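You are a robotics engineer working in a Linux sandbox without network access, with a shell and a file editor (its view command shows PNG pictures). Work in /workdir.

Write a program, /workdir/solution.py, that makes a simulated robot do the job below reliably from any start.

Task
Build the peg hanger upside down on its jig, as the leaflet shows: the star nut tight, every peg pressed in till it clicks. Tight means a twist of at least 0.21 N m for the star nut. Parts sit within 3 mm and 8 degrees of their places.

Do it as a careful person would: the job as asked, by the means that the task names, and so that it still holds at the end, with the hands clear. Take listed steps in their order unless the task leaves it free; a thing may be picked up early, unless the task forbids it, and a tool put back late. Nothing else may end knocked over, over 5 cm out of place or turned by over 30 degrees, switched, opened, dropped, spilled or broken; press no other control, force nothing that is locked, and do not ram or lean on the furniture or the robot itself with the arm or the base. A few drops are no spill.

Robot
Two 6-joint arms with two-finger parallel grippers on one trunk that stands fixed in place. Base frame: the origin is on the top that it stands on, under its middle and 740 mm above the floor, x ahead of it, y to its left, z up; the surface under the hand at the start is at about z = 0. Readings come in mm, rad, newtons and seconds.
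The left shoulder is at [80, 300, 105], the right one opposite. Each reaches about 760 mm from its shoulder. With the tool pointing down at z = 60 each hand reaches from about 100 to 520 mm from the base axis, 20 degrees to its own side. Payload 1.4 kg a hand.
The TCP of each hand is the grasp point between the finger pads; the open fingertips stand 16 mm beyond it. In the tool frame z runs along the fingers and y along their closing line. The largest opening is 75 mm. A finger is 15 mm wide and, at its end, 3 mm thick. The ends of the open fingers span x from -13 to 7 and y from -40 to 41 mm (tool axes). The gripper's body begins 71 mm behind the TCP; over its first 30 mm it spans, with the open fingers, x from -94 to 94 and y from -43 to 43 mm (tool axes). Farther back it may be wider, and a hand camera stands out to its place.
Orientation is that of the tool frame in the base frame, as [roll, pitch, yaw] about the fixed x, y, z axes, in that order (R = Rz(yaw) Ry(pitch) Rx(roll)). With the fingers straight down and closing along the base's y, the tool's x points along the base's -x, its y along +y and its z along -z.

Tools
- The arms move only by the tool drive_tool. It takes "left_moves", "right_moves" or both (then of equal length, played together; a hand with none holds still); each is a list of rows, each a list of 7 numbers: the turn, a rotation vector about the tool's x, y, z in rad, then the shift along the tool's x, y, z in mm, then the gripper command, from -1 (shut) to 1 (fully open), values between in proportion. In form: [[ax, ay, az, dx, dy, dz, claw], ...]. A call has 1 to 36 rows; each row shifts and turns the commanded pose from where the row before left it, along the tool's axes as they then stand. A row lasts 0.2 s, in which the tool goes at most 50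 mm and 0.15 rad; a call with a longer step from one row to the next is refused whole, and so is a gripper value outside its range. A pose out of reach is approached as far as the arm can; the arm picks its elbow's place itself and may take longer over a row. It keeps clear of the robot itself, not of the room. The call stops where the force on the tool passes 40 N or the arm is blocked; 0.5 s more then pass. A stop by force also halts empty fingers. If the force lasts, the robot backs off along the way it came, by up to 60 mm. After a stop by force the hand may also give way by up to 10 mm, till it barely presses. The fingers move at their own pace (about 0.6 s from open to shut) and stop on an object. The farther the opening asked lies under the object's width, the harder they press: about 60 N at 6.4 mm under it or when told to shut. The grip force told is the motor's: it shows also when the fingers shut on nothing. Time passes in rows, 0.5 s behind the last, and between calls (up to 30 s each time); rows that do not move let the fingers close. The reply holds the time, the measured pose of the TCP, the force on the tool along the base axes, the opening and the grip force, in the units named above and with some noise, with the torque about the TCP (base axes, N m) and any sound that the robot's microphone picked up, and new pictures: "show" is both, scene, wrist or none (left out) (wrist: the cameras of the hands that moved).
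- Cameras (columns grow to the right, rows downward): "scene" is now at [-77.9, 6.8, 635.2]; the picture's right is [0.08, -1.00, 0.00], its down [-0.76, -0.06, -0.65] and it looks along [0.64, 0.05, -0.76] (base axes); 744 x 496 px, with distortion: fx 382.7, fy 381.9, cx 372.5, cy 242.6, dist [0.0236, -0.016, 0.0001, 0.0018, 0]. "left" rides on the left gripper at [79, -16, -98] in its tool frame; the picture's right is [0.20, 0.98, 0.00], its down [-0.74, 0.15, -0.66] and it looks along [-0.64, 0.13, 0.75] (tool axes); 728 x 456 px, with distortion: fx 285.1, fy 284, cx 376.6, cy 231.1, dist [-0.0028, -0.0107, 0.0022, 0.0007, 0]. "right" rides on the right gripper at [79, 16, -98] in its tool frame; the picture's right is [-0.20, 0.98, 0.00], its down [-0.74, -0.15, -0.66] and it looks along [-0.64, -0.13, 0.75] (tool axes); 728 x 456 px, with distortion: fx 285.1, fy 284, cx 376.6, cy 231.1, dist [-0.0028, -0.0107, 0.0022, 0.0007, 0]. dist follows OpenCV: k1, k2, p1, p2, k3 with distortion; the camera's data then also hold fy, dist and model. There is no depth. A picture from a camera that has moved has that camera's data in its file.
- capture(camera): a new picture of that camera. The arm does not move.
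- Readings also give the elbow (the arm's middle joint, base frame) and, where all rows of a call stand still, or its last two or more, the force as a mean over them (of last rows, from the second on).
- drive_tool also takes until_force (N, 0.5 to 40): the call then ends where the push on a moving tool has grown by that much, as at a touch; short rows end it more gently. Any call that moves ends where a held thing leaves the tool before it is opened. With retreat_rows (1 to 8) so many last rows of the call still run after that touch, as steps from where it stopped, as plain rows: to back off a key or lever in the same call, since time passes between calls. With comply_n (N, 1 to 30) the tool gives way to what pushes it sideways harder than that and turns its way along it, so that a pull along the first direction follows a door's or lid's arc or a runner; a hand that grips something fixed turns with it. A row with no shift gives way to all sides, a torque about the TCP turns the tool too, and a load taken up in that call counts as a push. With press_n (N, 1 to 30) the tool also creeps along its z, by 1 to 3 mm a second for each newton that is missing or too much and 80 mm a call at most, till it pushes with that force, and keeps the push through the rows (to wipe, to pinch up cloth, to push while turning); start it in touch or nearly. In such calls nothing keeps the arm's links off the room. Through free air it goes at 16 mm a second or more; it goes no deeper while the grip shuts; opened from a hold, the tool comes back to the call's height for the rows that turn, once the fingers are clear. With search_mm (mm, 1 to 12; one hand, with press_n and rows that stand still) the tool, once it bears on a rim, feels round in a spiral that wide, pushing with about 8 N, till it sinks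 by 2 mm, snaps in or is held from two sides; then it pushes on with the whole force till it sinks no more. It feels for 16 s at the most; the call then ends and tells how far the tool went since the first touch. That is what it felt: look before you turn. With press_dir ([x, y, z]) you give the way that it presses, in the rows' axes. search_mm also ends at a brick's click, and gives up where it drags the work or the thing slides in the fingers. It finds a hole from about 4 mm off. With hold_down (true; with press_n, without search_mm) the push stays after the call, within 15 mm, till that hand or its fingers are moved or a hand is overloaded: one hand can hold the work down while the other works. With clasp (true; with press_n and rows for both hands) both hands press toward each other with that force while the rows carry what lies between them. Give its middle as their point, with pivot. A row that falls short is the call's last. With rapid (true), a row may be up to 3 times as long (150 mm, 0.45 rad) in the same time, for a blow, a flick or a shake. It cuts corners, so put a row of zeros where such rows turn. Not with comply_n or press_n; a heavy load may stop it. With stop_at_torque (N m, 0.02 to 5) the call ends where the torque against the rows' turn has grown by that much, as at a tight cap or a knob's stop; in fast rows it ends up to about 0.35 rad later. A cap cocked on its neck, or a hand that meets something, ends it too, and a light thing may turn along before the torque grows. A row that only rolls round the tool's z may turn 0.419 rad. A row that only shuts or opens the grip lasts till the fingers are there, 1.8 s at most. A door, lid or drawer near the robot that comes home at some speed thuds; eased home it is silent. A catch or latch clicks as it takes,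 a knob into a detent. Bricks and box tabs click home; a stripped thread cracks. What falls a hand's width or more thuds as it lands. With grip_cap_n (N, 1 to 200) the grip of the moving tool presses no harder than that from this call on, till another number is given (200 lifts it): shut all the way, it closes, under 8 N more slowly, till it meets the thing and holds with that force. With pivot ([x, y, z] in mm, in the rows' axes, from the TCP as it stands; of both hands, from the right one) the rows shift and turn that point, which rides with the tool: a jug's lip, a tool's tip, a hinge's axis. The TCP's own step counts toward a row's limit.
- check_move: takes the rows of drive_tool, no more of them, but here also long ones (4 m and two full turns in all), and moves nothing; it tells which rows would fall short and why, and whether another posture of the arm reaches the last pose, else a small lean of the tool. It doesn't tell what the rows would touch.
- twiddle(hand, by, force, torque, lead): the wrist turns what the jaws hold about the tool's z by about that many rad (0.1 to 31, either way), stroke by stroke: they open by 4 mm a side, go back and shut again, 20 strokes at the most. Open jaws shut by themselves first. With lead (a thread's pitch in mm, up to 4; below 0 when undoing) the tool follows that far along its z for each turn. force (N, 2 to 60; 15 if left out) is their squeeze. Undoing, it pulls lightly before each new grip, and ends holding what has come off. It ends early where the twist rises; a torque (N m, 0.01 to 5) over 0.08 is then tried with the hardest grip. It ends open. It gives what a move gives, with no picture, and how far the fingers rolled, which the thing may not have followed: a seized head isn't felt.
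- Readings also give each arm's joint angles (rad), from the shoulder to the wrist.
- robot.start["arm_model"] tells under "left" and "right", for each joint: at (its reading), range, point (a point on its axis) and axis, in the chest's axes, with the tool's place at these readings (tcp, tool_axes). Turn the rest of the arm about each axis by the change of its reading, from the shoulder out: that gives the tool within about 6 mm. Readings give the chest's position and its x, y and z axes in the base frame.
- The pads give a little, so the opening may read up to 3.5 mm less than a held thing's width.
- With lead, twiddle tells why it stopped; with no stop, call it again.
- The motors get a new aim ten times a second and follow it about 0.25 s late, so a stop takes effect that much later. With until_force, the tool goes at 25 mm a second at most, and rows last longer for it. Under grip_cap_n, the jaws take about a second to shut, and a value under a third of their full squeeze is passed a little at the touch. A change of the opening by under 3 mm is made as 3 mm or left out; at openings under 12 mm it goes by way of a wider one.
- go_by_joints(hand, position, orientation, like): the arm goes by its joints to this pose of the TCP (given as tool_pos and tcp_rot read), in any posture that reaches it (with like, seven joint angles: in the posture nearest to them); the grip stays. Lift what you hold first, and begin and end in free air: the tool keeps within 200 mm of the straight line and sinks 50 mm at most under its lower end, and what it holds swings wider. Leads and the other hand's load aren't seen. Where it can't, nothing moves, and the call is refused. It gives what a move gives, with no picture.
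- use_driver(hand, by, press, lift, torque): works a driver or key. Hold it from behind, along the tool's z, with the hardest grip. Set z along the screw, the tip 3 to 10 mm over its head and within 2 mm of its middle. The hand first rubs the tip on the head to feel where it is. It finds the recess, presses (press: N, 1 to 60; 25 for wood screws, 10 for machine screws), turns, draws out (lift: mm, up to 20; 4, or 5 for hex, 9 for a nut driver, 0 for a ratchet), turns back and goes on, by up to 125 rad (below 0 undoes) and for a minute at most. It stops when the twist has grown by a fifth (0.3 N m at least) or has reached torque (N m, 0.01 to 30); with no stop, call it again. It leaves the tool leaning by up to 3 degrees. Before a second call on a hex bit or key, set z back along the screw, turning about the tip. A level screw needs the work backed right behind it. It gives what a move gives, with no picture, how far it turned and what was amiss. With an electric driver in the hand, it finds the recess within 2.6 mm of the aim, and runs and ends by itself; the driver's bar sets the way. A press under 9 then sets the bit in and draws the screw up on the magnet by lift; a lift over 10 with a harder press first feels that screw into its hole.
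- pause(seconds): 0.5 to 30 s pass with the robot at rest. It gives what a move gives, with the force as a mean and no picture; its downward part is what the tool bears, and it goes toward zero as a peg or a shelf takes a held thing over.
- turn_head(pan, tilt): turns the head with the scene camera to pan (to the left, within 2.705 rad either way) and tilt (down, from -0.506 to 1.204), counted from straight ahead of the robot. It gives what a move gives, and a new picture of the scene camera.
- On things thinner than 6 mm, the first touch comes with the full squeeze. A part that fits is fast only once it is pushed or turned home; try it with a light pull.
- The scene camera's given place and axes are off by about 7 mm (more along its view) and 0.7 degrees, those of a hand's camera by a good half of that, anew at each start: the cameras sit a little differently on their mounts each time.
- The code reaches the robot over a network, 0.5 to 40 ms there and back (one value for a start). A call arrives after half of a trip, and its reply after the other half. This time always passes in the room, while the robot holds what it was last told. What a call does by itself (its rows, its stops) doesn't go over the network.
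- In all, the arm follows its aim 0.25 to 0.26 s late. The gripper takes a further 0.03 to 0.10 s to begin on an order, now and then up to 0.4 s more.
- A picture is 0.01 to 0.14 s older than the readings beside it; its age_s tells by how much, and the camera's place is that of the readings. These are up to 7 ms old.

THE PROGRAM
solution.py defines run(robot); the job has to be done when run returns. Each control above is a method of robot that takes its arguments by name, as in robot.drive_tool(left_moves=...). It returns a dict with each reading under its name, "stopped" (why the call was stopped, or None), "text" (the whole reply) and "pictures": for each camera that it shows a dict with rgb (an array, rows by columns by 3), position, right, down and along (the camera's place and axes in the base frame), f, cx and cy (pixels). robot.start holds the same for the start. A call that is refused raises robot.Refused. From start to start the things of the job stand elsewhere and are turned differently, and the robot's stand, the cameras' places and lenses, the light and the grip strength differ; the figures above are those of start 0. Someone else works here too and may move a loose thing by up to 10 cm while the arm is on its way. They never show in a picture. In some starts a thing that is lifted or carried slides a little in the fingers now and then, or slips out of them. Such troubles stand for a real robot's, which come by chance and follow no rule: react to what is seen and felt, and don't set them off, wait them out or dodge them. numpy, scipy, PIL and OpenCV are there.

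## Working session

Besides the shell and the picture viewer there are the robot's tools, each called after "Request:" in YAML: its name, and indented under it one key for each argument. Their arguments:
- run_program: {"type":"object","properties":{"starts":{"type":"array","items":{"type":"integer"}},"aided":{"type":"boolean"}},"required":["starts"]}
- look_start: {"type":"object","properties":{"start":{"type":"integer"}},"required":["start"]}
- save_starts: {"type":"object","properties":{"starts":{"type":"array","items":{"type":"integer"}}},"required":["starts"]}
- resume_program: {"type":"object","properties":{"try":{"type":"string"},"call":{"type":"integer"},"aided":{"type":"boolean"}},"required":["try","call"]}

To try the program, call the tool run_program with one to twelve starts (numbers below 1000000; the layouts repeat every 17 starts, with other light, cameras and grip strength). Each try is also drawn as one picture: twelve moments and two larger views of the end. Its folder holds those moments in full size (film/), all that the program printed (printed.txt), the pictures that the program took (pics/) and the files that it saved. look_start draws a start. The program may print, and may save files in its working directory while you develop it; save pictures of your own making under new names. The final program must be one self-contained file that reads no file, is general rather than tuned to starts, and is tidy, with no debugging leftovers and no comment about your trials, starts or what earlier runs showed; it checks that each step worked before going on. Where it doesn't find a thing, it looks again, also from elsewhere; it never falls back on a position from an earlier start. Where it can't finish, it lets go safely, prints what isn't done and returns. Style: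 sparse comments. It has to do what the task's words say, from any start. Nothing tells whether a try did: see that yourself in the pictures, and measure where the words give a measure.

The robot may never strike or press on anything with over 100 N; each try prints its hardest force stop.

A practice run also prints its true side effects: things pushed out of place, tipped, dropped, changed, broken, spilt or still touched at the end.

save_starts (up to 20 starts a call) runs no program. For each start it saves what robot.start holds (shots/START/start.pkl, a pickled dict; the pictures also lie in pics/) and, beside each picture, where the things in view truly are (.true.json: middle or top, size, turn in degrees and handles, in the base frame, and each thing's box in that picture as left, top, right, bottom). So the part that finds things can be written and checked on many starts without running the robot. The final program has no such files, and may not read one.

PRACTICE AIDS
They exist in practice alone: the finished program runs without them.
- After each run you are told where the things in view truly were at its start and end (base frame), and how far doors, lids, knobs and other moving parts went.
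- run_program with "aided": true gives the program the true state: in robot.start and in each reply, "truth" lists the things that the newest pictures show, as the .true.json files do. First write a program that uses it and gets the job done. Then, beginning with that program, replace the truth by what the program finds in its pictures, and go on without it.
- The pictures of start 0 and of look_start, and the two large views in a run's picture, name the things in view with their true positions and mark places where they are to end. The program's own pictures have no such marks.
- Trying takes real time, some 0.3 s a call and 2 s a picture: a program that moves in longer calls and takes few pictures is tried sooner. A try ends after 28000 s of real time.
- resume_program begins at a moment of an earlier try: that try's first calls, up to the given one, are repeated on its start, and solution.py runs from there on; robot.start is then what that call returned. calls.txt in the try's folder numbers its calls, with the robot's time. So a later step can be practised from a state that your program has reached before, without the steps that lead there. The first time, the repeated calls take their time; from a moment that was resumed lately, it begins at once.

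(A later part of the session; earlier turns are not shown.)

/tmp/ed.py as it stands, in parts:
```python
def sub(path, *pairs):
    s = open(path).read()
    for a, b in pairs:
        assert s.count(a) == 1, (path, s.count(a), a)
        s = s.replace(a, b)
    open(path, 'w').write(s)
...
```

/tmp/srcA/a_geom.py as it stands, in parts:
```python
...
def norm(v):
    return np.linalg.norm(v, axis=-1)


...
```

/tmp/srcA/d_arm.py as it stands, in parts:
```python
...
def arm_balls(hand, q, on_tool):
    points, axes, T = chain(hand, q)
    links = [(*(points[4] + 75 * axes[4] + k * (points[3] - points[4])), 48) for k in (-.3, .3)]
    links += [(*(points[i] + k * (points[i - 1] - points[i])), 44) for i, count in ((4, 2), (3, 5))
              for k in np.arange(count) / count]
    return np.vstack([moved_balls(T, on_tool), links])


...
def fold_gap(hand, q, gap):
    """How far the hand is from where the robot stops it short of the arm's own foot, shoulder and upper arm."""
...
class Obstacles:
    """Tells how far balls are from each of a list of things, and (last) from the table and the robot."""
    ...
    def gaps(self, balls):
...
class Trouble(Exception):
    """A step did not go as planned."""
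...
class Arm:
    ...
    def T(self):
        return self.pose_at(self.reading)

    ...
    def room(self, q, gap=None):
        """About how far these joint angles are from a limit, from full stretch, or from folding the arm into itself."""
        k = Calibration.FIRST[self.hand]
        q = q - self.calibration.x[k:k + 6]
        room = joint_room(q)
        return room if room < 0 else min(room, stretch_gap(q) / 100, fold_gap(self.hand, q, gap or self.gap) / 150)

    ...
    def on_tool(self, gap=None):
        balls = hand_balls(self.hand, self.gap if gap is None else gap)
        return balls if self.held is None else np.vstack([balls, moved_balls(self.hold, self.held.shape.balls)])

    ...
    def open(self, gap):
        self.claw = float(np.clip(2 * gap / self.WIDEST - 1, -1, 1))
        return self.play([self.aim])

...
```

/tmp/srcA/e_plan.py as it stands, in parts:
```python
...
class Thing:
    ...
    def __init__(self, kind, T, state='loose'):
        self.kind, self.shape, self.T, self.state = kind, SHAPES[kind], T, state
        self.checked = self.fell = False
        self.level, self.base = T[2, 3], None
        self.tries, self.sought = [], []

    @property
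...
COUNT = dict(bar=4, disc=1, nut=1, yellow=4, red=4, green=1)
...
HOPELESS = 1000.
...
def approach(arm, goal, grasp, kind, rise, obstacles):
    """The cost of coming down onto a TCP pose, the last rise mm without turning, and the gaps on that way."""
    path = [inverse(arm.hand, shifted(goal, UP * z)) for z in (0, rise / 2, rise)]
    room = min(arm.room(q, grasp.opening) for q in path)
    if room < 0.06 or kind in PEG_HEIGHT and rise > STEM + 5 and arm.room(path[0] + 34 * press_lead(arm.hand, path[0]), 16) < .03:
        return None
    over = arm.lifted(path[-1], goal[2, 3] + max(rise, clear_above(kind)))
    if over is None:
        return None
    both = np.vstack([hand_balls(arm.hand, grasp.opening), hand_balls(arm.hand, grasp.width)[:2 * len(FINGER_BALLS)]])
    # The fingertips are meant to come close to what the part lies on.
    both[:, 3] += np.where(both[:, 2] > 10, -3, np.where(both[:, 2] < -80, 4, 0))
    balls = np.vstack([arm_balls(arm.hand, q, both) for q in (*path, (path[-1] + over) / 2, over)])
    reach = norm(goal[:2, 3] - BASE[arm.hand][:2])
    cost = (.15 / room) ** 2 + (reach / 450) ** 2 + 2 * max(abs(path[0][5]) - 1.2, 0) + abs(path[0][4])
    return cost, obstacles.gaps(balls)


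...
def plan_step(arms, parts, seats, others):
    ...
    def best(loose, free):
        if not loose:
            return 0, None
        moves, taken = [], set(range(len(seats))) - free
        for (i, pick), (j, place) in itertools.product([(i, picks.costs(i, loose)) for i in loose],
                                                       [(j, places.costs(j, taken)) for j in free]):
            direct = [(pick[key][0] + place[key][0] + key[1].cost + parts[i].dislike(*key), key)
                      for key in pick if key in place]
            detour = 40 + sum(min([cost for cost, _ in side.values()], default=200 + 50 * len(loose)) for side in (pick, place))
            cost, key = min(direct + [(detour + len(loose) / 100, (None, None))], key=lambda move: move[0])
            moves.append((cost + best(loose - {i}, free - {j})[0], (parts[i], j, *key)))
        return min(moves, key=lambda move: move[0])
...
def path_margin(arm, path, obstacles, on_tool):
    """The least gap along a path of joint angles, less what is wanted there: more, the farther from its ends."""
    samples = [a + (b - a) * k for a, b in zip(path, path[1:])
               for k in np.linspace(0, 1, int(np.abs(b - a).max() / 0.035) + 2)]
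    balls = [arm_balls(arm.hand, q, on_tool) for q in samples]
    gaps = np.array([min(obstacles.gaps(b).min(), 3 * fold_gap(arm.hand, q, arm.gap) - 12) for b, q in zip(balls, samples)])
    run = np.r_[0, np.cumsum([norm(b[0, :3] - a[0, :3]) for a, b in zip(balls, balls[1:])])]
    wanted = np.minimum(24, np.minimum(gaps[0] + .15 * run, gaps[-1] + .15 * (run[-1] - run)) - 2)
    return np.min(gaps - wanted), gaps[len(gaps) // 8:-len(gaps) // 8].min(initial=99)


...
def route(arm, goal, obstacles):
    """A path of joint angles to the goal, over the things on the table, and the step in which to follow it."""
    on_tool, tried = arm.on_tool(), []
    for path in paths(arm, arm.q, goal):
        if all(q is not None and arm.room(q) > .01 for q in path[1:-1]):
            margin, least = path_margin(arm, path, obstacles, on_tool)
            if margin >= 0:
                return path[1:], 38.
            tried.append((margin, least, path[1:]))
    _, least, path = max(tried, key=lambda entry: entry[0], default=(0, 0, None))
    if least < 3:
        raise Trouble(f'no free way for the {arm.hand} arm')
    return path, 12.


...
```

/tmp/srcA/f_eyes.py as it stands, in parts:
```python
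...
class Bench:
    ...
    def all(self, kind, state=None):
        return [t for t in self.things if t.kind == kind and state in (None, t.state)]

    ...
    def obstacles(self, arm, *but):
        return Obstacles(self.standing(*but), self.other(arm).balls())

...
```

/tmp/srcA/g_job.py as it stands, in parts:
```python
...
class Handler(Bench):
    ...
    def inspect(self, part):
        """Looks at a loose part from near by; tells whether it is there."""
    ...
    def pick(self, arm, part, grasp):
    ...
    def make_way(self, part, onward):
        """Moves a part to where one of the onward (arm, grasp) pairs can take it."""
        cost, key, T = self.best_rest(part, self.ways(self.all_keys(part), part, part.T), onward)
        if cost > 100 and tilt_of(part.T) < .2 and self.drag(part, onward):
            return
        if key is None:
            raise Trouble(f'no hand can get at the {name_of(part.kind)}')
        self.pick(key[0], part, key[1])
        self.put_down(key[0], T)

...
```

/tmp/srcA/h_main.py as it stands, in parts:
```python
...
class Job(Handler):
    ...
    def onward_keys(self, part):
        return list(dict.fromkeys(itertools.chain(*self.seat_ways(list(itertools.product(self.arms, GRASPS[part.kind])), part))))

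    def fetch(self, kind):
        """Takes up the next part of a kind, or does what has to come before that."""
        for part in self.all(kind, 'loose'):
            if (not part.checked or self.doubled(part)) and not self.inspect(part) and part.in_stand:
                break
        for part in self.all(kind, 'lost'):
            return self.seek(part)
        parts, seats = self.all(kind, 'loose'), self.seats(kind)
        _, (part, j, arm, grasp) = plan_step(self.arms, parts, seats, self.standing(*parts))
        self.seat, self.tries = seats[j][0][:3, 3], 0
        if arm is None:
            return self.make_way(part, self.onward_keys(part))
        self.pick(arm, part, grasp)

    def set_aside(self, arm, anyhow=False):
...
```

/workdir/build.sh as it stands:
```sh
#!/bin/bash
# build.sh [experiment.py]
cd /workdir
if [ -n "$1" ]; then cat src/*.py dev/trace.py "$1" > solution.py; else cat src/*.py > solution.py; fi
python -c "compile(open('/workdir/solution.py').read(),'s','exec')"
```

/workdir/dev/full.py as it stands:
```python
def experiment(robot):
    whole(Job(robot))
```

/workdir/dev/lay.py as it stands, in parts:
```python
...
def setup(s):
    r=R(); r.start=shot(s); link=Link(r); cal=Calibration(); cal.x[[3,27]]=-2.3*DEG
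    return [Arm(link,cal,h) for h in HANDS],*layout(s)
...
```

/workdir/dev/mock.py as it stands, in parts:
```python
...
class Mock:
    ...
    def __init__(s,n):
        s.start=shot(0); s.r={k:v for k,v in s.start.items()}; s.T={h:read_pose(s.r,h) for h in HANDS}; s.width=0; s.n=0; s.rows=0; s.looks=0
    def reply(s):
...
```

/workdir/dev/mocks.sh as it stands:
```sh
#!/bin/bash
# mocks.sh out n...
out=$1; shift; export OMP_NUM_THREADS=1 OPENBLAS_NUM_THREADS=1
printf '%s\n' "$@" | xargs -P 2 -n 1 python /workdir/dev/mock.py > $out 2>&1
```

```bash
cd /workdir && cat > /tmp/e6.py <<'E'
import sys; sys.path.insert(0,'/tmp')
from ed import *
sub('src/e_plan.py',
('    if room < 0.06 or kind in PEG','    if room < .03 or kind in PEG'),
('    cost = (.15 / room) ** 2 + (reach','    cost = (.15 / room) ** 2 + 100 * (room < .06) + (reach'),
('''    gaps = np.array([min(obstacles.gaps(b).min(), 3 * fold_gap(arm.hand, q, arm.gap) - 12) for b, q in zip(balls, samples)])
''','''    gaps = np.array([obstacles.gaps(b).min() for b in balls])
'''),
('''    balls = [arm_balls(arm.hand, q, on_tool) for q in samples]
''','''    rooms = [arm.room(q) for q in samples]
    if min(rooms) < min(.055, rooms[0], rooms[-1]) - .01:
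        return -HOPELESS, 0
    balls = [arm_balls(arm.hand, q, on_tool) for q in samples]
'''),
('if all(q is not None and arm.room(q) > .01 for q in path[1:-1]):','if all(q is not None for q in path):'),
('''default=200 + 50 * len(loose)) for side in (pick, place))
''','''default=200 + 50 * len(loose)) for side in (pick, place))
'''),
('detour + len(loose) / 100,','detour + len(loose) * (.01 + 100 * parts[i].failures),'),
('        self.tries, self.sought = [], []\n','        self.tries, self.sought, self.failures = [], [], 0\n'),
)
sub('src/g_job.py',
('''        if key is None:
            raise Trouble(f'no hand can get at''','''        if key is None:
            part.failures += 1
            raise Trouble(f'no hand can get at'''))
sub('src/h_main.py',
('''        if arm is None:
            return self.make_way(part, self.onward_keys(part))
        self.pick(arm, part, grasp)
''','''        if arm:
            return self.pick(arm, part, grasp)
        near = [t for t in self.things if t.kind in COUNT and t.state == 'loose' and norm(t.middle - part.middle) < 130]
        part = min(near, key=lambda t: (t.failures, norm(t.middle - part.middle)))
        if part.checked or self.inspect(part):
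            self.make_way(part, self.onward_keys(part))
'''))
E
python /tmp/e6.py; timeout 570 dev/mocks.sh /tmp/m1.txt 132 118 $(seq 136 165); grep -c " ok " /tmp/m1.txt; egrep "FAIL|\{|Error|^132" /tmp/m1.txt | cut -c1-330
```

```text
28
132 132 ok [402. 163.] {'no hand can get at the hanger arm': 2} bL20 bL30 DRAGFalse[0. 0.] DRAGFalse[0. 0.] dL45 PUT[259. 317.   0.]t0 DRAGTrue[-120.    0.] bL30 DRAGTrue[-104.  -60.] bL-10 dL20 nL30 [L25 120] yL20 yL20 yL20 yL25 rL15 rL35 rL20 rL25 gL25 askew 0.01 calls 583 rows 2425 looks 123 cpu 41
136 136 FAIL [ 402. -163.] {'no hand can get at the red peg': 1, 'Not done: red peg, green peg, setting the hang': 1} bR-10 bR15 bR-10 bL20 PUT[215. -48.   0.]t0 bR10 dR30 nR40 [R25 120] yR30 yR15 yR40 yR15 PUT[ 546. -354.   15.]t0 yR20 rR30 rR40 rR25 DRAGFalse[0. 0.] gR40 PUT[ 648. -373.   15.]t0 gR45 PUT[ 648. -373.   15.]t0 g
159 159 ok [402. 163.] {'no hand can get at the hanger arm': 1} bL20 bL30 DRAGFalse[0. 0.] bL45 PUT[303. 361.   0.]t0 bL10 bL40 PUT[156. 151.   0.]t0 bL5 dL40 nL30 [L25 120] yL20 yL25 yL20 yL20 rL20 rR30 rL30 rL20 gL25 askew 0.02 calls 583 rows 2407 looks 124 cpu 34
```

```bash
cd /workdir && cat > /tmp/e7.py <<'E'
import sys; sys.path.insert(0,'/tmp')
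from ed import *
sub('src/h_main.py',
('''        part = min(near, key=lambda t: (t.failures, norm(t.middle - part.middle)))
        if part.checked or self.inspect(part):
            self.make_way(part, self.onward_keys(part))
''','''        to_move = min(near, key=lambda t: (t.failures, norm(t.middle - part.middle)))
        to_move.failures += 2 * (to_move is not part)
        if to_move.checked or self.inspect(to_move):
            self.make_way(to_move, self.onward_keys(to_move))
'''))
E
python /tmp/e7.py; sed -n '/def fetch/,/def set_aside/p' src/h_main.py; cut -c1-60 /tmp/m1.txt | wc -l; timeout 500 dev/mocks.sh /tmp/m2.txt $(seq 0 16); grep -c " ok " /tmp/m2.txt; egrep "FAIL|\{|Error|DRAG|PUT" /tmp/m2.txt | cut -c1-230
```

```text
    def fetch(self, kind):
        """Takes up the next part of a kind, or does what has to come before that."""
        for part in self.all(kind, 'loose'):
            if (not part.checked or self.doubled(part)) and not self.inspect(part) and part.in_stand:
                break
        for part in self.all(kind, 'lost'):
            return self.seek(part)
        parts, seats = self.all(kind, 'loose'), self.seats(kind)
        _, (part, j, arm, grasp) = plan_step(self.arms, parts, seats, self.standing(*parts))
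        self.seat, self.tries = seats[j][0][:3, 3], 0
        if arm:
            return self.pick(arm, part, grasp)
        near = [t for t in self.things if t.kind in COUNT and t.state == 'loose' and norm(t.middle - part.middle) < 130]
        to_move = min(near, key=lambda t: (t.failures, norm(t.middle - part.middle)))
        to_move.failures += 2 * (to_move is not part)
        if to_move.checked or self.inspect(to_move):
            self.make_way(to_move, self.onward_keys(to_move))

    def set_aside(self, arm, anyhow=False):
29
16
0 0 ok [320.  50.]  bL15 bL10 bL10 bL15 dL20 nR25 [L25 120] yR20 yL35 yR15 yR35 rL20 rR15 rR20 rL50 PUT[ 221. -189.   15.]t0 rL30 gR25 askew 0.02 calls 592 rows 2549 looks 121 cpu 36
3 0 ok [ 320. -250.]  bR10 bR15 bR35 DRAGTrue[ 0. 45.] bR-10 dR15 nR15 [R10 120] yR20 yR20 yR20 yR20 rR15 rR20 rR20 rR20 gR25 askew -0.00 calls 551 rows 2231 looks 116 cpu 34
5 0 ok [320. -50.]  bR15 bL15 bL30 bL5 PUT[112. -45.   0.]t0 bR10 dL25 nR15 [R25 120] yR15 yR20 yR15 yR25 rR15 rR30 rR20 rR20 gR25 askew -0.00 calls 567 rows 2371 looks 118 cpu 42
8 0 ok [320.  50.]  bL20 bL15 bL5 bL10 dL20 nR30 [L25 120] yR35 yR15 yL40 yR25 rR20 rR15 rR25 rL50 PUT[ 194. -225.   15.]t0 rL30 gR25 askew -0.00 calls 593 rows 2549 looks 123 cpu 35
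10 0 ok [320.  50.]  bL15 bL15 bL10 bL10 dL20 nR25 [L25 120] yR25 yR20 yR35 yR15 rR20 rR15 rR30 rR-20 PUT[ 215. -204.   15.]t0 rL25 gR25 askew 0.01 calls 584 rows 2360 looks 121 cpu 35
11 0 ok [320.  50.]  bL30 bL10 bL5 bL15 dL20 nR25 [L25 120] yL40 yR20 yR25 yR15 rL30 rR20 rR15 rL50 PUT[ 303. -271.   15.]t0 rR25 gR25 askew -0.02 calls 588 rows 2472 looks 122 cpu 38
    print(n,jit,'FAIL' if job.left_to_do() else 'ok',job.H[:2,3].round(),dict(msgs) or '',' '.join(job.log),'calls',r.n,'rows',r.rows,'looks',r.looks,'cpu',round(time.time()-t0),flush=True)
AttributeError: 'MJ' object has no attribute 'log'
16 0 ok [402. 163.]  bL-20 bL15 bL45 DRAGTrue[-39. -22.] bL45 PUT[112. -45.   0.]t0 bL0 DRAGTrue[-80.   0.] dL45 nL25 [L25 120] yL20 yL15 yR50 yL20 rL20 rL30 rL20 rL25 gL25 askew 0.02 calls 588 rows 2520 looks 124 cpu 41
```

```bash
cd /workdir && sed -i 's/s.start=shot(0);/s.start=shot(n if n<17 else 0);/' dev/mock.py && dev/mocks.sh /tmp/m3.txt 15 15:3; cut -c1-300 /tmp/m3.txt | tail -5; python - <<'E'
exec(open('/workdir/dev/lay.py').read())
for s in (0,15,16):
    arms,H,things=setup(s)
    for a in arms: print(s,a.hand,a.T[:3,3].round(),Obstacles(things).gaps(arm_balls(a.hand,a.q,a.on_tool()))[[1,2,-1]].round())
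E
```

```text
15 3 ok [332.  92.]  bL20 bL45 bL20 bL30 PUT[156. 151.   0.]t0 bL5 dL45 nR25 [L30 120] yL25 yL20 yR50 yR20 rR20 rL30 rL20 rR20 gL30 askew -0.00 calls 568 rows 2422 looks 118 cpu 36
15 0 ok [332.  92.]  bL15 bL45 bL15 DRAGTrue[39. 22.] bL-10 dL45 nR30 [L20 120] yL20 yL15 yR50 yR20 rL15 rR20 rL25 rL15 gL25 askew -0.01 calls 561 rows 2439 looks 115 cpu 40
0 left [403. 297. 109.] [74. 90. 93.]
0 right [ 405. -296.  116.] [172. 184. 101.]
15 left [407. 296. 112.] [ 36. 282.  97.]
15 right [ 245. -468.  123.] [341.  93. 107.]
16 left [217. 628. 111.] [264. 615.  94.]
16 right [ 313. -297.  123.] [247. -18. 108.]
```

```bash
cd /workdir && ./build.sh dev/full.py && python dev/lint.py | tail -6 && rm -rf /tmp/src_032 && cp -r src /tmp/src_032
```

```text
unused local .0 in genexpr
unused local words in finish
unused globals {'finger_shape', 'grasps_of', 'run', 'peg_shape'}
unused attrs set()
unknown attrs set()
long lines [770] lines 2395
```

Request:
run_program:
  starts: [87,102,105,107,110,112,113,114,117,118]
  aided: true

```text
start 87: the program ran to its end; ended at 62 s after 34 calls; force stops 0; side effects: none; picture: runs/032_start87/film.png
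truly, at the start (base frame, mm): hanger arm middle [422.0, 352.0, 9.0], turned 6.0 degrees; hanger arm middle [261.0, 424.0, 9.0], turned -1.0 degrees; hanger arm middle [223.0, 468.0, 9.0], turned -178.0 degrees; hanger arm middle [307.0, 577.0, 9.0], turned 27.0 degrees; lock disc middle [475.0, 436.0, 9.0], turned -106.0 degrees; large yellow peg middle [163.0, -115.0, 43.0], turned -111.0 degrees; small red peg middle [182.0, -67.0, 34.0], turned -111.0 degrees; large yellow peg middle [230.0, -85.0, 43.0], turned -111.0 degrees; small red peg middle [144.0, -164.0, 34.0], turned -111.0 degrees; large yellow peg middle [279.0, -104.0, 43.0], turned -111.0 degrees; small red peg middle [212.0, -134.0, 34.0], turned -111.0 degrees; large yellow peg middle [241.0, -201.0, 43.0], turned -111.0 degrees; small red peg middle [260.0, -152.0, 34.0], turned -111.0 degrees; star nut middle [492.0, -132.0, 17.0], turned -81.0 degrees; green peg middle [193.0, -182.0, 39.0], turned -111.0 degrees; hanger hub middle [320.0, 150.0, 72.0], turned -45.0 degrees
truly, at the end (base frame, mm): hanger arm middle [422.0, 352.0, 9.0], turned 6.0 degrees; hanger arm middle [261.0, 424.0, 9.0], turned -1.0 degrees; hanger arm middle [223.0, 468.0, 9.0], turned -178.0 degrees; hanger arm middle [307.0, 577.0, 9.0], turned 27.0 degrees; lock disc middle [475.0, 436.0, 9.0], turned -106.0 degrees; large yellow peg middle [163.0, -115.0, 43.0], turned -111.0 degrees; small red peg middle [182.0, -67.0, 34.0], turned -111.0 degrees; large yellow peg middle [230.0, -85.0, 43.0], turned -111.0 degrees; small red peg middle [144.0, -164.0, 34.0], turned -111.0 degrees; large yellow peg middle [279.0, -104.0, 43.0], turned -111.0 degrees; small red peg middle [212.0, -134.0, 34.0], turned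 -111.0 degrees; large yellow peg middle [241.0, -201.0, 43.0], turned -111.0 degrees; small red peg middle [260.0, -152.0, 34.0], turned -111.0 degrees; star nut middle [492.0, -132.0, 17.0], turned -81.0 degrees; green peg middle [193.0, -182.0, 39.0], turned -111.0 degrees; hanger hub middle [320.0, 150.0, 72.0], turned -45.0 degrees
Not done: hanger arm, hanger arm, hanger arm, hanger arm, lock disc, star nut, tightening the star nut, yellow peg, yellow peg, yellow peg, yellow peg, red peg, red peg, red peg, red peg, green peg, setting the hanger square on its jig
Traceback (most recent call last):
  File "solution.py", line 2500, in run
    experiment(robot)
    ~~~~~~~~~~^^^^^^^
  File "solution.py", line 2511, in experiment
    whole(Job(robot))
    ~~~~~^^^^^^^^^^^^
  File "solution.py", line 2507, in whole
    job.build()
    ~~~~~~~~~^^
  File "solution.py", line 2371, in build
    self.advance()
    ~~~~~~~~~~~~^^
  File "solution.py", line 2408, in g
    r = f(self, *a, **k)
  File "solution.py", line 2352, in advance
    self.fetch(step)
    ~~~~~~~~~~^^^^^^
  File "solution.py", line 2117, in fetch
    if (not part.checked or self.doubled(part)) and not self.inspect(part) and part.in_stand:
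                                                        ~~~~~~~~~~~~^^^^^^
  File "solution.py", line 2408, in g
    r = f(self, *a, **k)
  File "solution.py", line 1714, in inspect
    self.ground += [part.middle[:2]] * found
                   ~~~~~~~~~~~~~~~~~~^~~~~~~
TypeError: can't multiply sequence by non-int of type 'numpy.bool'

start 102: the program ran to its end; ended at 1182 s after 1099 calls; force stops 0; side effects: none; picture: runs/032_start102/film.png
truly, at the start (base frame, mm): hanger arm middle [262.0, 235.0, 9.0], turned 8.0 degrees; hanger arm middle [332.0, 318.0, 9.0], turned 25.0 degrees; hanger arm middle [323.0, 397.0, 9.0], turned -178.0 degrees; hanger arm middle [254.0, 465.0, 9.0], turned -10.0 degrees; lock disc middle [459.0, 315.0, 9.0], turned -89.0 degrees; large yellow peg middle [167.0, -239.0, 43.0], turned -92.0 degrees; small red peg middle [169.0, -187.0, 34.0], turned -92.0 degrees; large yellow peg middle [221.0, -189.0, 43.0], turned -92.0 degrees; small red peg middle [165.0, -290.0, 34.0], turned -92.0 degrees; large yellow peg middle [273.0, -191.0, 43.0], turned -92.0 degrees; small red peg middle [219.0, -241.0, 34.0], turned -92.0 degrees; large yellow peg middle [269.0, -295.0, 43.0], turned -92.0 degrees; small red peg middle [271.0, -243.0, 34.0], turned -92.0 degrees; star nut middle [405.0, -138.0, 17.0], turned -66.0 degrees; green peg middle [217.0, -293.0, 39.0], turned -92.0 degrees; peg stand middle [219.0, -241.0, 8.0], turned -92.0 degrees
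truly, at the end (base frame, mm): hanger arm middle [258.0, -13.0, 102.0], turned -134.0 degrees; hanger arm middle [383.0, 114.0, 102.0], turned 45.0 degrees; hanger arm middle [256.0, 113.0, 102.0], turned 136.0 degrees; hanger arm middle [383.0, -12.0, 102.0], turned -45.0 degrees; lock disc middle [320.0, 51.0, 116.0], turned -128.0 degrees; large yellow peg middle [256.0, 114.0, 139.0], turned -44.0 degrees; small red peg middle [213.0, 156.0, 131.0], turned -43.0 degrees; large yellow peg middle [257.0, -13.0, 139.0], turned -134.0 degrees; small red peg middle [426.0, 158.0, 131.0], turned 46.0 degrees; large yellow peg middle [384.0, 115.0, 139.0], turned -135.0 degrees; small red peg middle [215.0, -56.0, 131.0], turned -135.0 degrees; large yellow peg middle [383.0, -12.0, 139.0], turned -45.0 degrees; small red peg middle [426.0, -54.0, 131.0], turned -45.0 degrees; star nut middle [320.0, 51.0, 141.0], turned -137.0 degrees; green peg middle [321.0, 52.0, 182.0], turned -135.0 degrees; peg stand middle [219.0, -240.0, 8.0], turned -92.0 degrees
Trying again: the red peg does not go into the stand
The peg hanger is built.

start 105: the program ran to its end; ended at 1002 s after 896 calls; force stops 0; side effects: none; picture: runs/032_start105/film.png
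truly, at the start (base frame, mm): hanger arm middle [319.0, -109.0, 9.0], turned 2.0 degrees; hanger arm middle [334.0, 24.0, 9.0], turned -1.0 degrees; hanger arm middle [334.0, 79.0, 9.0], turned 178.0 degrees; hanger arm middle [308.0, 180.0, 9.0], turned 0.0 degrees; lock disc middle [460.0, -62.0, 9.0], turned -110.0 degrees; large yellow peg middle [253.0, -540.0, 43.0], turned -80.0 degrees; small red peg middle [243.0, -489.0, 34.0], turned -80.0 degrees; large yellow peg middle [295.0, -479.0, 43.0], turned -80.0 degrees; small red peg middle [262.0, -591.0, 34.0], turned -80.0 degrees; large yellow peg middle [346.0, -470.0, 43.0], turned -80.0 degrees; small red peg middle [304.0, -530.0, 34.0], turned -80.0 degrees; large yellow peg middle [364.0, -572.0, 43.0], turned -80.0 degrees; small red peg middle [355.0, -521.0, 34.0], turned -80.0 degrees; star nut middle [491.0, -453.0, 17.0], turned -107.0 degrees; green peg middle [313.0, -582.0, 39.0], turned -80.0 degrees; peg stand middle [304.0, -530.0, 8.0], turned -80.0 degrees
truly, at the end (base frame, mm): hanger arm middle [257.0, -312.0, 102.0], turned -135.0 degrees; hanger arm middle [382.0, -313.0, 102.0], turned -45.0 degrees; hanger arm middle [257.0, -187.0, 102.0], turned 135.0 degrees; hanger arm middle [383.0, -187.0, 102.0], turned 45.0 degrees; lock disc middle [320.0, -249.0, 116.0], turned -113.0 degrees; large yellow peg middle [384.0, -186.0, 139.0], turned 44.0 degrees; small red peg middle [214.0, -144.0, 131.0], turned -45.0 degrees; large yellow peg middle [256.0, -186.0, 139.0], turned -44.0 degrees; small red peg middle [426.0, -144.0, 131.0], turned 45.0 degrees; large yellow peg middle [256.0, -313.0, 139.0], turned -134.0 degrees; small red peg middle [214.0, -355.0, 130.0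], turned -134.0 degrees; large yellow peg middle [383.0, -314.0, 139.0], turned -45.0 degrees; small red peg middle [425.0, -356.0, 130.0], turned -44.0 degrees; star nut middle [319.0, -250.0, 141.0], turned -158.0 degrees; green peg middle [319.0, -249.0, 182.0], turned -45.0 degrees; hanger hub middle [319.0, -250.0, 72.0], turned -45.0 degrees
The peg hanger is built.

start 107: the program ran to its end; ended at 1144 s after 1006 calls; force stops 0; side effects: none; picture: runs/032_start107/film.png
truly, at the start (base frame, mm): hanger arm middle [208.0, 150.0, 9.0], turned 3.0 degrees; hanger arm middle [216.0, 213.0, 9.0], turned -3.0 degrees; hanger arm middle [319.0, 277.0, 9.0], turned 174.0 degrees; hanger arm middle [338.0, 383.0, 9.0], turned 0.0 degrees; lock disc middle [454.0, 196.0, 9.0], turned -90.0 degrees; large yellow peg middle [250.0, -336.0, 43.0], turned -72.0 degrees; small red peg middle [234.0, -286.0, 34.0], turned -72.0 degrees; large yellow peg middle [284.0, -271.0, 43.0], turned -72.0 degrees; small red peg middle [265.0, -385.0, 34.0], turned -72.0 degrees; large yellow peg middle [333.0, -255.0, 43.0], turned -72.0 degrees; small red peg middle [299.0, -320.0, 34.0], turned -72.0 degrees; large yellow peg middle [365.0, -354.0, 43.0], turned -72.0 degrees; small red peg middle [349.0, -305.0, 34.0], turned -72.0 degrees; star nut middle [459.0, -256.0, 17.0], turned -108.0 degrees; green peg middle [315.0, -370.0, 39.0], turned -72.0 degrees; peg stand middle [299.0, -320.0, 8.0], turned -72.0 degrees
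truly, at the end (base frame, mm): hanger arm middle [383.0, 14.0, 102.0], turned 46.0 degrees; hanger arm middle [258.0, -112.0, 102.0], turned -135.0 degrees; hanger arm middle [258.0, 14.0, 102.0], turned 135.0 degrees; hanger arm middle [383.0, -112.0, 102.0], turned -45.0 degrees; lock disc middle [320.0, -49.0, 116.0], turned -136.0 degrees; large yellow peg middle [257.0, -112.0, 139.0], turned 45.0 degrees; small red peg middle [215.0, -155.0, 130.0], turned 45.0 degrees; large yellow peg middle [257.0, 15.0, 139.0], turned -45.0 degrees; small red peg middle [425.0, 58.0, 131.0], turned 45.0 degrees; large yellow peg middle [384.0, -113.0, 139.0], turned -45.0 degrees; small red peg middle [427.0, -155.0, 131.0], turned -45.0 degrees; large yellow peg middle [383.0, 15.0, 139.0], turned 45.0 degrees; small red peg middle [215.0, 58.0, 131.0], turned -46.0 degrees; star nut middle [320.0, -49.0, 141.0], turned -160.0 degrees; green peg middle [320.0, -48.0, 182.0], turned -44.0 degrees; peg stand middle [298.0, -322.0, 8.0], turned -73.0 degrees
Trying again: the hanger arm is not where it was
The peg hanger is built.

start 110: the program ran to its end; ended at 1110 s after 985 calls; force stops 0; side effects: none; picture: runs/032_start110/film.png
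truly, at the start (base frame, mm): hanger arm middle [311.0, 229.0, 9.0], turned -11.0 degrees; hanger arm middle [397.0, 297.0, 9.0], turned 0.0 degrees; hanger arm middle [221.0, 354.0, 9.0], turned 153.0 degrees; hanger arm middle [312.0, 477.0, 9.0], turned -21.0 degrees; lock disc middle [542.0, 284.0, 9.0], turned -115.0 degrees; large yellow peg middle [182.0, -275.0, 43.0], turned -103.0 degrees; small red peg middle [194.0, -225.0, 34.0], turned -103.0 degrees; large yellow peg middle [245.0, -237.0, 43.0], turned -103.0 degrees; small red peg middle [171.0, -326.0, 34.0], turned -103.0 degrees; large yellow peg middle [296.0, -248.0, 43.0], turned -103.0 degrees; small red peg middle [233.0, -287.0, 34.0], turned -103.0 degrees; large yellow peg middle [272.0, -350.0, 43.0], turned -103.0 degrees; small red peg middle [284.0, -299.0, 34.0], turned -103.0 degrees; star nut middle [465.0, -114.0, 17.0], turned -110.0 degrees; green peg middle [221.0, -338.0, 39.0], turned -103.0 degrees; peg stand middle [233.0, -287.0, 8.0], turned -103.0 degrees
truly, at the end (base frame, mm): hanger arm middle [382.0, -13.0, 102.0], turned -46.0 degrees; hanger arm middle [383.0, 113.0, 102.0], turned 45.0 degrees; hanger arm middle [258.0, 115.0, 102.0], turned 135.0 degrees; hanger arm middle [256.0, -12.0, 102.0], turned -135.0 degrees; lock disc middle [319.0, 51.0, 116.0], turned -151.0 degrees; large yellow peg middle [256.0, -13.0, 139.0], turned -135.0 degrees; small red peg middle [424.0, -56.0, 130.0], turned -45.0 degrees; large yellow peg middle [257.0, 115.0, 139.0], turned -45.0 degrees; small red peg middle [427.0, 156.0, 130.0], turned 44.0 degrees; large yellow peg middle [384.0, 113.0, 139.0], turned -136.0 degrees; small red peg middle [213.0, -55.0,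 131.0], turned -135.0 degrees; large yellow peg middle [382.0, -14.0, 139.0], turned -45.0 degrees; small red peg middle [215.0, 158.0, 131.0], turned -45.0 degrees; star nut middle [320.0, 51.0, 141.0], turned 166.0 degrees; green peg middle [320.0, 51.0, 182.0], turned -136.0 degrees; peg stand middle [231.0, -289.0, 8.0], turned -103.0 degrees
The peg hanger is built.

start 112: the program ran to its end; ended at 1083 s after 940 calls; force stops 1, the hardest at 40 N; side effects: none; picture: runs/032_start112/film.png
truly, at the start (base frame, mm): hanger arm middle [290.0, 259.0, 9.0], turned 4.0 degrees; hanger arm middle [289.0, 316.0, 9.0], turned -10.0 degrees; hanger arm middle [310.0, 393.0, 9.0], turned 174.0 degrees; hanger arm middle [374.0, 459.0, 9.0], turned 15.0 degrees; lock disc middle [484.0, 345.0, 9.0], turned -86.0 degrees; large yellow peg middle [196.0, -252.0, 43.0], turned -112.0 degrees; small red peg middle [215.0, -204.0, 34.0], turned -112.0 degrees; large yellow peg middle [264.0, -223.0, 43.0], turned -112.0 degrees; small red peg middle [177.0, -300.0, 34.0], turned -112.0 degrees; large yellow peg middle [312.0, -242.0, 43.0], turned -112.0 degrees; small red peg middle [245.0, -271.0, 34.0], turned -112.0 degrees; large yellow peg middle [274.0, -339.0, 43.0], turned -112.0 degrees; small red peg middle [293.0, -290.0, 34.0], turned -112.0 degrees; star nut middle [442.0, -178.0, 17.0], turned -112.0 degrees; green peg middle [226.0, -319.0, 39.0], turned -112.0 degrees; peg stand middle [245.0, -271.0, 8.0], turned -112.0 degrees
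truly, at the end (base frame, mm): hanger arm middle [383.0, 113.0, 102.0], turned 45.0 degrees; hanger arm middle [256.0, -12.0, 102.0], turned -135.0 degrees; hanger arm middle [258.0, 115.0, 102.0], turned 135.0 degrees; hanger arm middle [382.0, -12.0, 102.0], turned -45.0 degrees; lock disc middle [320.0, 51.0, 116.0], turned -139.0 degrees; large yellow peg middle [383.0, -13.0, 139.0], turned -45.0 degrees; small red peg middle [426.0, 156.0, 130.0], turned -135.0 degrees; large yellow peg middle [255.0, -13.0, 139.0], turned -135.0 degrees; small red peg middle [213.0, -55.0, 130.0], turned -135.0 degrees; large yellow peg middle [384.0, 113.0, 139.0], turned -136.0 degrees; small red peg middle [425.0, -55.0, 130.0], turned -45.0 degrees; large yellow peg middle [257.0, 115.0, 139.0], turned -46.0 degrees; small red peg middle [215.0, 158.0, 131.0], turned -45.0 degrees; star nut middle [320.0, 51.0, 141.0], turned -118.0 degrees; green peg middle [320.0, 52.0, 182.0], turned -136.0 degrees; peg stand middle [244.0, -272.0, 8.0], turned -112.0 degrees
Trying again: the hanger arm slipped out of the left hand
The peg hanger is built.

start 113: the program ran to its end; ended at 1206 s after 1090 calls; force stops 0; side effects: none; picture: runs/032_start113/film.png
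truly, at the start (base frame, mm): hanger arm middle [326.0, 223.0, 9.0], turned -9.0 degrees; hanger arm middle [306.0, 289.0, 9.0], turned -11.0 degrees; hanger arm middle [215.0, 372.0, 9.0], turned -156.0 degrees; hanger arm middle [427.0, 439.0, 9.0], turned -14.0 degrees; lock disc middle [476.0, 241.0, 9.0], turned -97.0 degrees; large yellow peg middle [188.0, -249.0, 43.0], turned -127.0 degrees; small red peg middle [220.0, -208.0, 34.0], turned -127.0 degrees; large yellow peg middle [261.0, -239.0, 43.0], turned -127.0 degrees; small red peg middle [157.0, -291.0, 34.0], turned -127.0 degrees; large yellow peg middle [303.0, -271.0, 43.0], turned -127.0 degrees; small red peg middle [230.0, -281.0, 34.0], turned -127.0 degrees; large yellow peg middle [240.0, -354.0, 43.0], turned -127.0 degrees; small red peg middle [271.0, -312.0, 34.0], turned -127.0 degrees; star nut middle [442.0, -276.0, 17.0], turned -97.0 degrees; green peg middle [199.0, -322.0, 39.0], turned -127.0 degrees; peg stand middle [230.0, -281.0, 8.0], turned -127.0 degrees
truly, at the end (base frame, mm): hanger arm middle [383.0, -12.0, 102.0], turned -44.0 degrees; hanger arm middle [257.0, -14.0, 102.0], turned -134.0 degrees; hanger arm middle [256.0, 113.0, 102.0], turned 136.0 degrees; hanger arm middle [382.0, 113.0, 102.0], turned 46.0 degrees; lock disc middle [319.0, 51.0, 116.0], turned -85.0 degrees; large yellow peg middle [382.0, 114.0, 139.0], turned -135.0 degrees; small red peg middle [424.0, 157.0, 130.0], turned -134.0 degrees; large yellow peg middle [383.0, -13.0, 139.0], turned -44.0 degrees; small red peg middle [212.0, 155.0, 131.0], turned -45.0 degrees; large yellow peg middle [255.0, 113.0, 139.0], turned -45.0 degrees; small red peg middle [426.0, -54.0,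 130.0], turned -45.0 degrees; large yellow peg middle [256.0, -14.0, 139.0], turned -134.0 degrees; small red peg middle [214.0, -58.0, 131.0], turned -134.0 degrees; star nut middle [319.0, 50.0, 141.0], turned -68.0 degrees; green peg middle [320.0, 50.0, 182.0], turned -136.0 degrees; peg stand middle [230.0, -281.0, 8.0], turned -128.0 degrees
Trying again: the hanger arm is not where it was
Trying again: the lock disc does not go down on its seat
Trying again: the lock disc does not go down on its seat
Trying again: the red peg is not where it was
The peg hanger is built.

start 114: the program ran to its end; ended at 1072 s after 966 calls; force stops 0; side effects: none; picture: runs/032_start114/film.png
truly, at the start (base frame, mm): hanger arm middle [207.0, 128.0, 9.0], turned -27.0 degrees; hanger arm middle [333.0, 216.0, 9.0], turned 1.0 degrees; hanger arm middle [396.0, 273.0, 9.0], turned -175.0 degrees; hanger arm middle [427.0, 346.0, 9.0], turned 30.0 degrees; lock disc middle [492.0, 129.0, 9.0], turned -98.0 degrees; large yellow peg middle [271.0, -283.0, 43.0], turned -92.0 degrees; small red peg middle [273.0, -231.0, 34.0], turned -92.0 degrees; large yellow peg middle [325.0, -232.0, 43.0], turned -92.0 degrees; small red peg middle [270.0, -335.0, 34.0], turned -92.0 degrees; large yellow peg middle [377.0, -234.0, 43.0], turned -92.0 degrees; small red peg middle [323.0, -284.0, 34.0], turned -92.0 degrees; large yellow peg middle [374.0, -338.0, 43.0], turned -92.0 degrees; small red peg middle [375.0, -286.0, 34.0], turned -92.0 degrees; star nut middle [516.0, -292.0, 17.0], turned -53.0 degrees; green peg middle [322.0, -336.0, 39.0], turned -92.0 degrees; peg stand middle [323.0, -284.0, 8.0], turned -92.0 degrees
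truly, at the end (base frame, mm): hanger arm middle [384.0, 13.0, 102.0], turned 45.0 degrees; hanger arm middle [257.0, -112.0, 102.0], turned -134.0 degrees; hanger arm middle [257.0, 13.0, 102.0], turned 136.0 degrees; hanger arm middle [383.0, -113.0, 102.0], turned -45.0 degrees; lock disc middle [321.0, -49.0, 116.0], turned -148.0 degrees; large yellow peg middle [257.0, -113.0, 139.0], turned -134.0 degrees; small red peg middle [427.0, 56.0, 130.0], turned -135.0 degrees; large yellow peg middle [384.0, 14.0, 139.0], turned -135.0 degrees; small red peg middle [215.0, -156.0, 131.0], turned 45.0 degrees; large yellow peg middle [256.0, 14.0, 139.0], turned -44.0 degrees; small red peg middle [426.0, -155.0, 131.0], turned -44.0 degrees; large yellow peg middle [384.0, -113.0, 139.0], turned -44.0 degrees; small red peg middle [213.0, 55.0, 131.0], turned -44.0 degrees; star nut middle [320.0, -49.0, 141.0], turned -55.0 degrees; green peg middle [320.0, -48.0, 182.0], turned -46.0 degrees; peg stand middle [322.0, -285.0, 8.0], turned -92.0 degrees
Trying again: the lock disc does not go down on its seat
Trying again: the star nut is not where it was
The peg hanger is built.

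start 117: the program ran to its end; ended at 1208 s after 1044 calls; force stops 0; side effects: none; picture: runs/032_start117/film.png
truly, at the start (base frame, mm): hanger arm middle [523.0, 191.0, 9.0], turned -44.0 degrees; hanger arm middle [377.0, 271.0, 9.0], turned -39.0 degrees; hanger arm middle [636.0, 281.0, 9.0], turned 136.0 degrees; hanger arm middle [563.0, 241.0, 9.0], turned -39.0 degrees; lock disc middle [674.0, 125.0, 9.0], turned -131.0 degrees; large yellow peg middle [125.0, -61.0, 43.0], turned -102.0 degrees; small red peg middle [136.0, -10.0, 34.0], turned -102.0 degrees; large yellow peg middle [187.0, -20.0, 43.0], turned -102.0 degrees; small red peg middle [115.0, -112.0, 34.0], turned -102.0 degrees; large yellow peg middle [238.0, -31.0, 43.0], turned -102.0 degrees; small red peg middle [176.0, -71.0, 34.0], turned -102.0 degrees; large yellow peg middle [217.0, -133.0, 43.0], turned -102.0 degrees; small red peg middle [227.0, -82.0, 34.0], turned -102.0 degrees; star nut middle [257.0, -214.0, 17.0], turned -144.0 degrees; green peg middle [166.0, -122.0, 39.0], turned -102.0 degrees; hanger hub middle [332.0, 92.0, 72.0], turned -90.0 degrees
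truly, at the end (base frame, mm): hanger arm middle [421.0, 93.0, 102.0], turned 1.0 degrees; hanger arm middle [333.0, 181.0, 102.0], turned 90.0 degrees; hanger arm middle [243.0, 92.0, 102.0], turned -179.0 degrees; hanger arm middle [333.0, 4.0, 102.0], turned -89.0 degrees; lock disc middle [332.0, 93.0, 116.0], turned -151.0 degrees; large yellow peg middle [422.0, 93.0, 139.0], turned -2.0 degrees; small red peg middle [482.0, 93.0, 131.0], turned 1.0 degrees; large yellow peg middle [333.0, 182.0, 139.0], turned -90.0 degrees; small red peg middle [182.0, 92.0, 131.0], turned -179.0 degrees; large yellow peg middle [333.0, 3.0, 139.0], turned -91.0 degrees; small red peg middle [332.0, 242.0, 131.0], turned -89.0 degrees; large yellow peg middle [242.0, 92.0, 139.0], turned 1.0 degrees; small red peg middle [334.0, -57.0, 131.0], turned -89.0 degrees; star nut middle [332.0, 93.0, 141.0], turned 160.0 degrees; green peg middle [333.0, 93.0, 182.0], turned -90.0 degrees; hanger hub middle [332.0, 93.0, 72.0], turned -90.0 degrees
The peg hanger is built.

start 118: the program ran to its end; ended at 104 s after 50 calls; force stops 0; side effects: none; picture: runs/032_start118/film.png
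truly, at the start (base frame, mm): hanger arm middle [481.0, 301.0, 9.0], turned -68.0 degrees; hanger arm middle [542.0, 402.0, 9.0], turned -70.0 degrees; hanger arm middle [618.0, 433.0, 9.0], turned 140.0 degrees; hanger arm middle [687.0, 460.0, 9.0], turned -32.0 degrees; lock disc middle [739.0, 201.0, 9.0], turned -132.0 degrees; large yellow peg middle [186.0, 49.0, 43.0], turned -115.0 degrees; small red peg middle [208.0, 96.0, 34.0], turned -115.0 degrees; large yellow peg middle [255.0, 74.0, 43.0], turned -115.0 degrees; small red peg middle [164.0, 2.0, 34.0], turned -115.0 degrees; large yellow peg middle [302.0, 52.0, 43.0], turned -115.0 degrees; small red peg middle [233.0, 27.0, 34.0], turned -115.0 degrees; large yellow peg middle [258.0, -42.0, 43.0], turned -115.0 degrees; small red peg middle [280.0, 5.0, 34.0], turned -115.0 degrees; star nut middle [379.0, -105.0, 17.0], turned -131.0 degrees; green peg middle [211.0, -20.0, 39.0], turned -115.0 degrees; leaflet middle [579.0, -139.0, 133.0], turned -132.0 degrees
truly, at the end (base frame, mm): hanger arm middle [481.0, 301.0, 9.0], turned -68.0 degrees; hanger arm middle [542.0, 402.0, 9.0], turned -70.0 degrees; hanger arm middle [618.0, 433.0, 9.0], turned 140.0 degrees; hanger arm middle [687.0, 460.0, 9.0], turned -32.0 degrees; lock disc middle [739.0, 201.0, 9.0], turned -132.0 degrees; large yellow peg middle [186.0, 49.0, 43.0], turned -115.0 degrees; small red peg middle [208.0, 96.0, 34.0], turned -115.0 degrees; large yellow peg middle [255.0, 74.0, 43.0], turned -115.0 degrees; small red peg middle [164.0, 2.0, 34.0], turned -115.0 degrees; large yellow peg middle [302.0, 52.0, 43.0], turned -115.0 degrees; small red peg middle [233.0, 27.0, 34.0], turned -115.0 degrees; large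 yellow peg middle [258.0, -42.0, 43.0], turned -115.0 degrees; small red peg middle [280.0, 5.0, 34.0], turned -115.0 degrees; star nut middle [379.0, -105.0, 17.0], turned -131.0 degrees; green peg middle [211.0, -20.0, 39.0], turned -115.0 degrees; hanger hub middle [403.0, 163.0, 72.0], turned -90.0 degrees
Not done: hanger arm, hanger arm, hanger arm, hanger arm, lock disc, star nut, tightening the star nut, yellow peg, yellow peg, yellow peg, yellow peg, red peg, red peg, red peg, red peg, green peg, setting the hanger square on its jig
Traceback (most recent call last):
  File "solution.py", line 2500, in run
    experiment(robot)
    ~~~~~~~~~~^^^^^^^
  File "solution.py", line 2511, in experiment
    whole(Job(robot))
    ~~~~~^^^^^^^^^^^^
  File "solution.py", line 2507, in whole
    job.build()
    ~~~~~~~~~^^
  File "solution.py", line 2371, in build
    self.advance()
    ~~~~~~~~~~~~^^
  File "solution.py", line 2408, in g
    r = f(self, *a, **k)
  File "solution.py", line 2352, in advance
    self.fetch(step)
    ~~~~~~~~~~^^^^^^
  File "solution.py", line 2117, in fetch
    if (not part.checked or self.doubled(part)) and not self.inspect(part) and part.in_stand:
                                                        ~~~~~~~~~~~~^^^^^^
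  File "solution.py", line 2408, in g
    r = f(self, *a, **k)
  File "solution.py", line 1714, in inspect
    self.ground += [part.middle[:2]] * found
                   ~~~~~~~~~~~~~~~~~~^~~~~~~
TypeError: can't multiply sequence by non-int of type 'numpy.bool'
```

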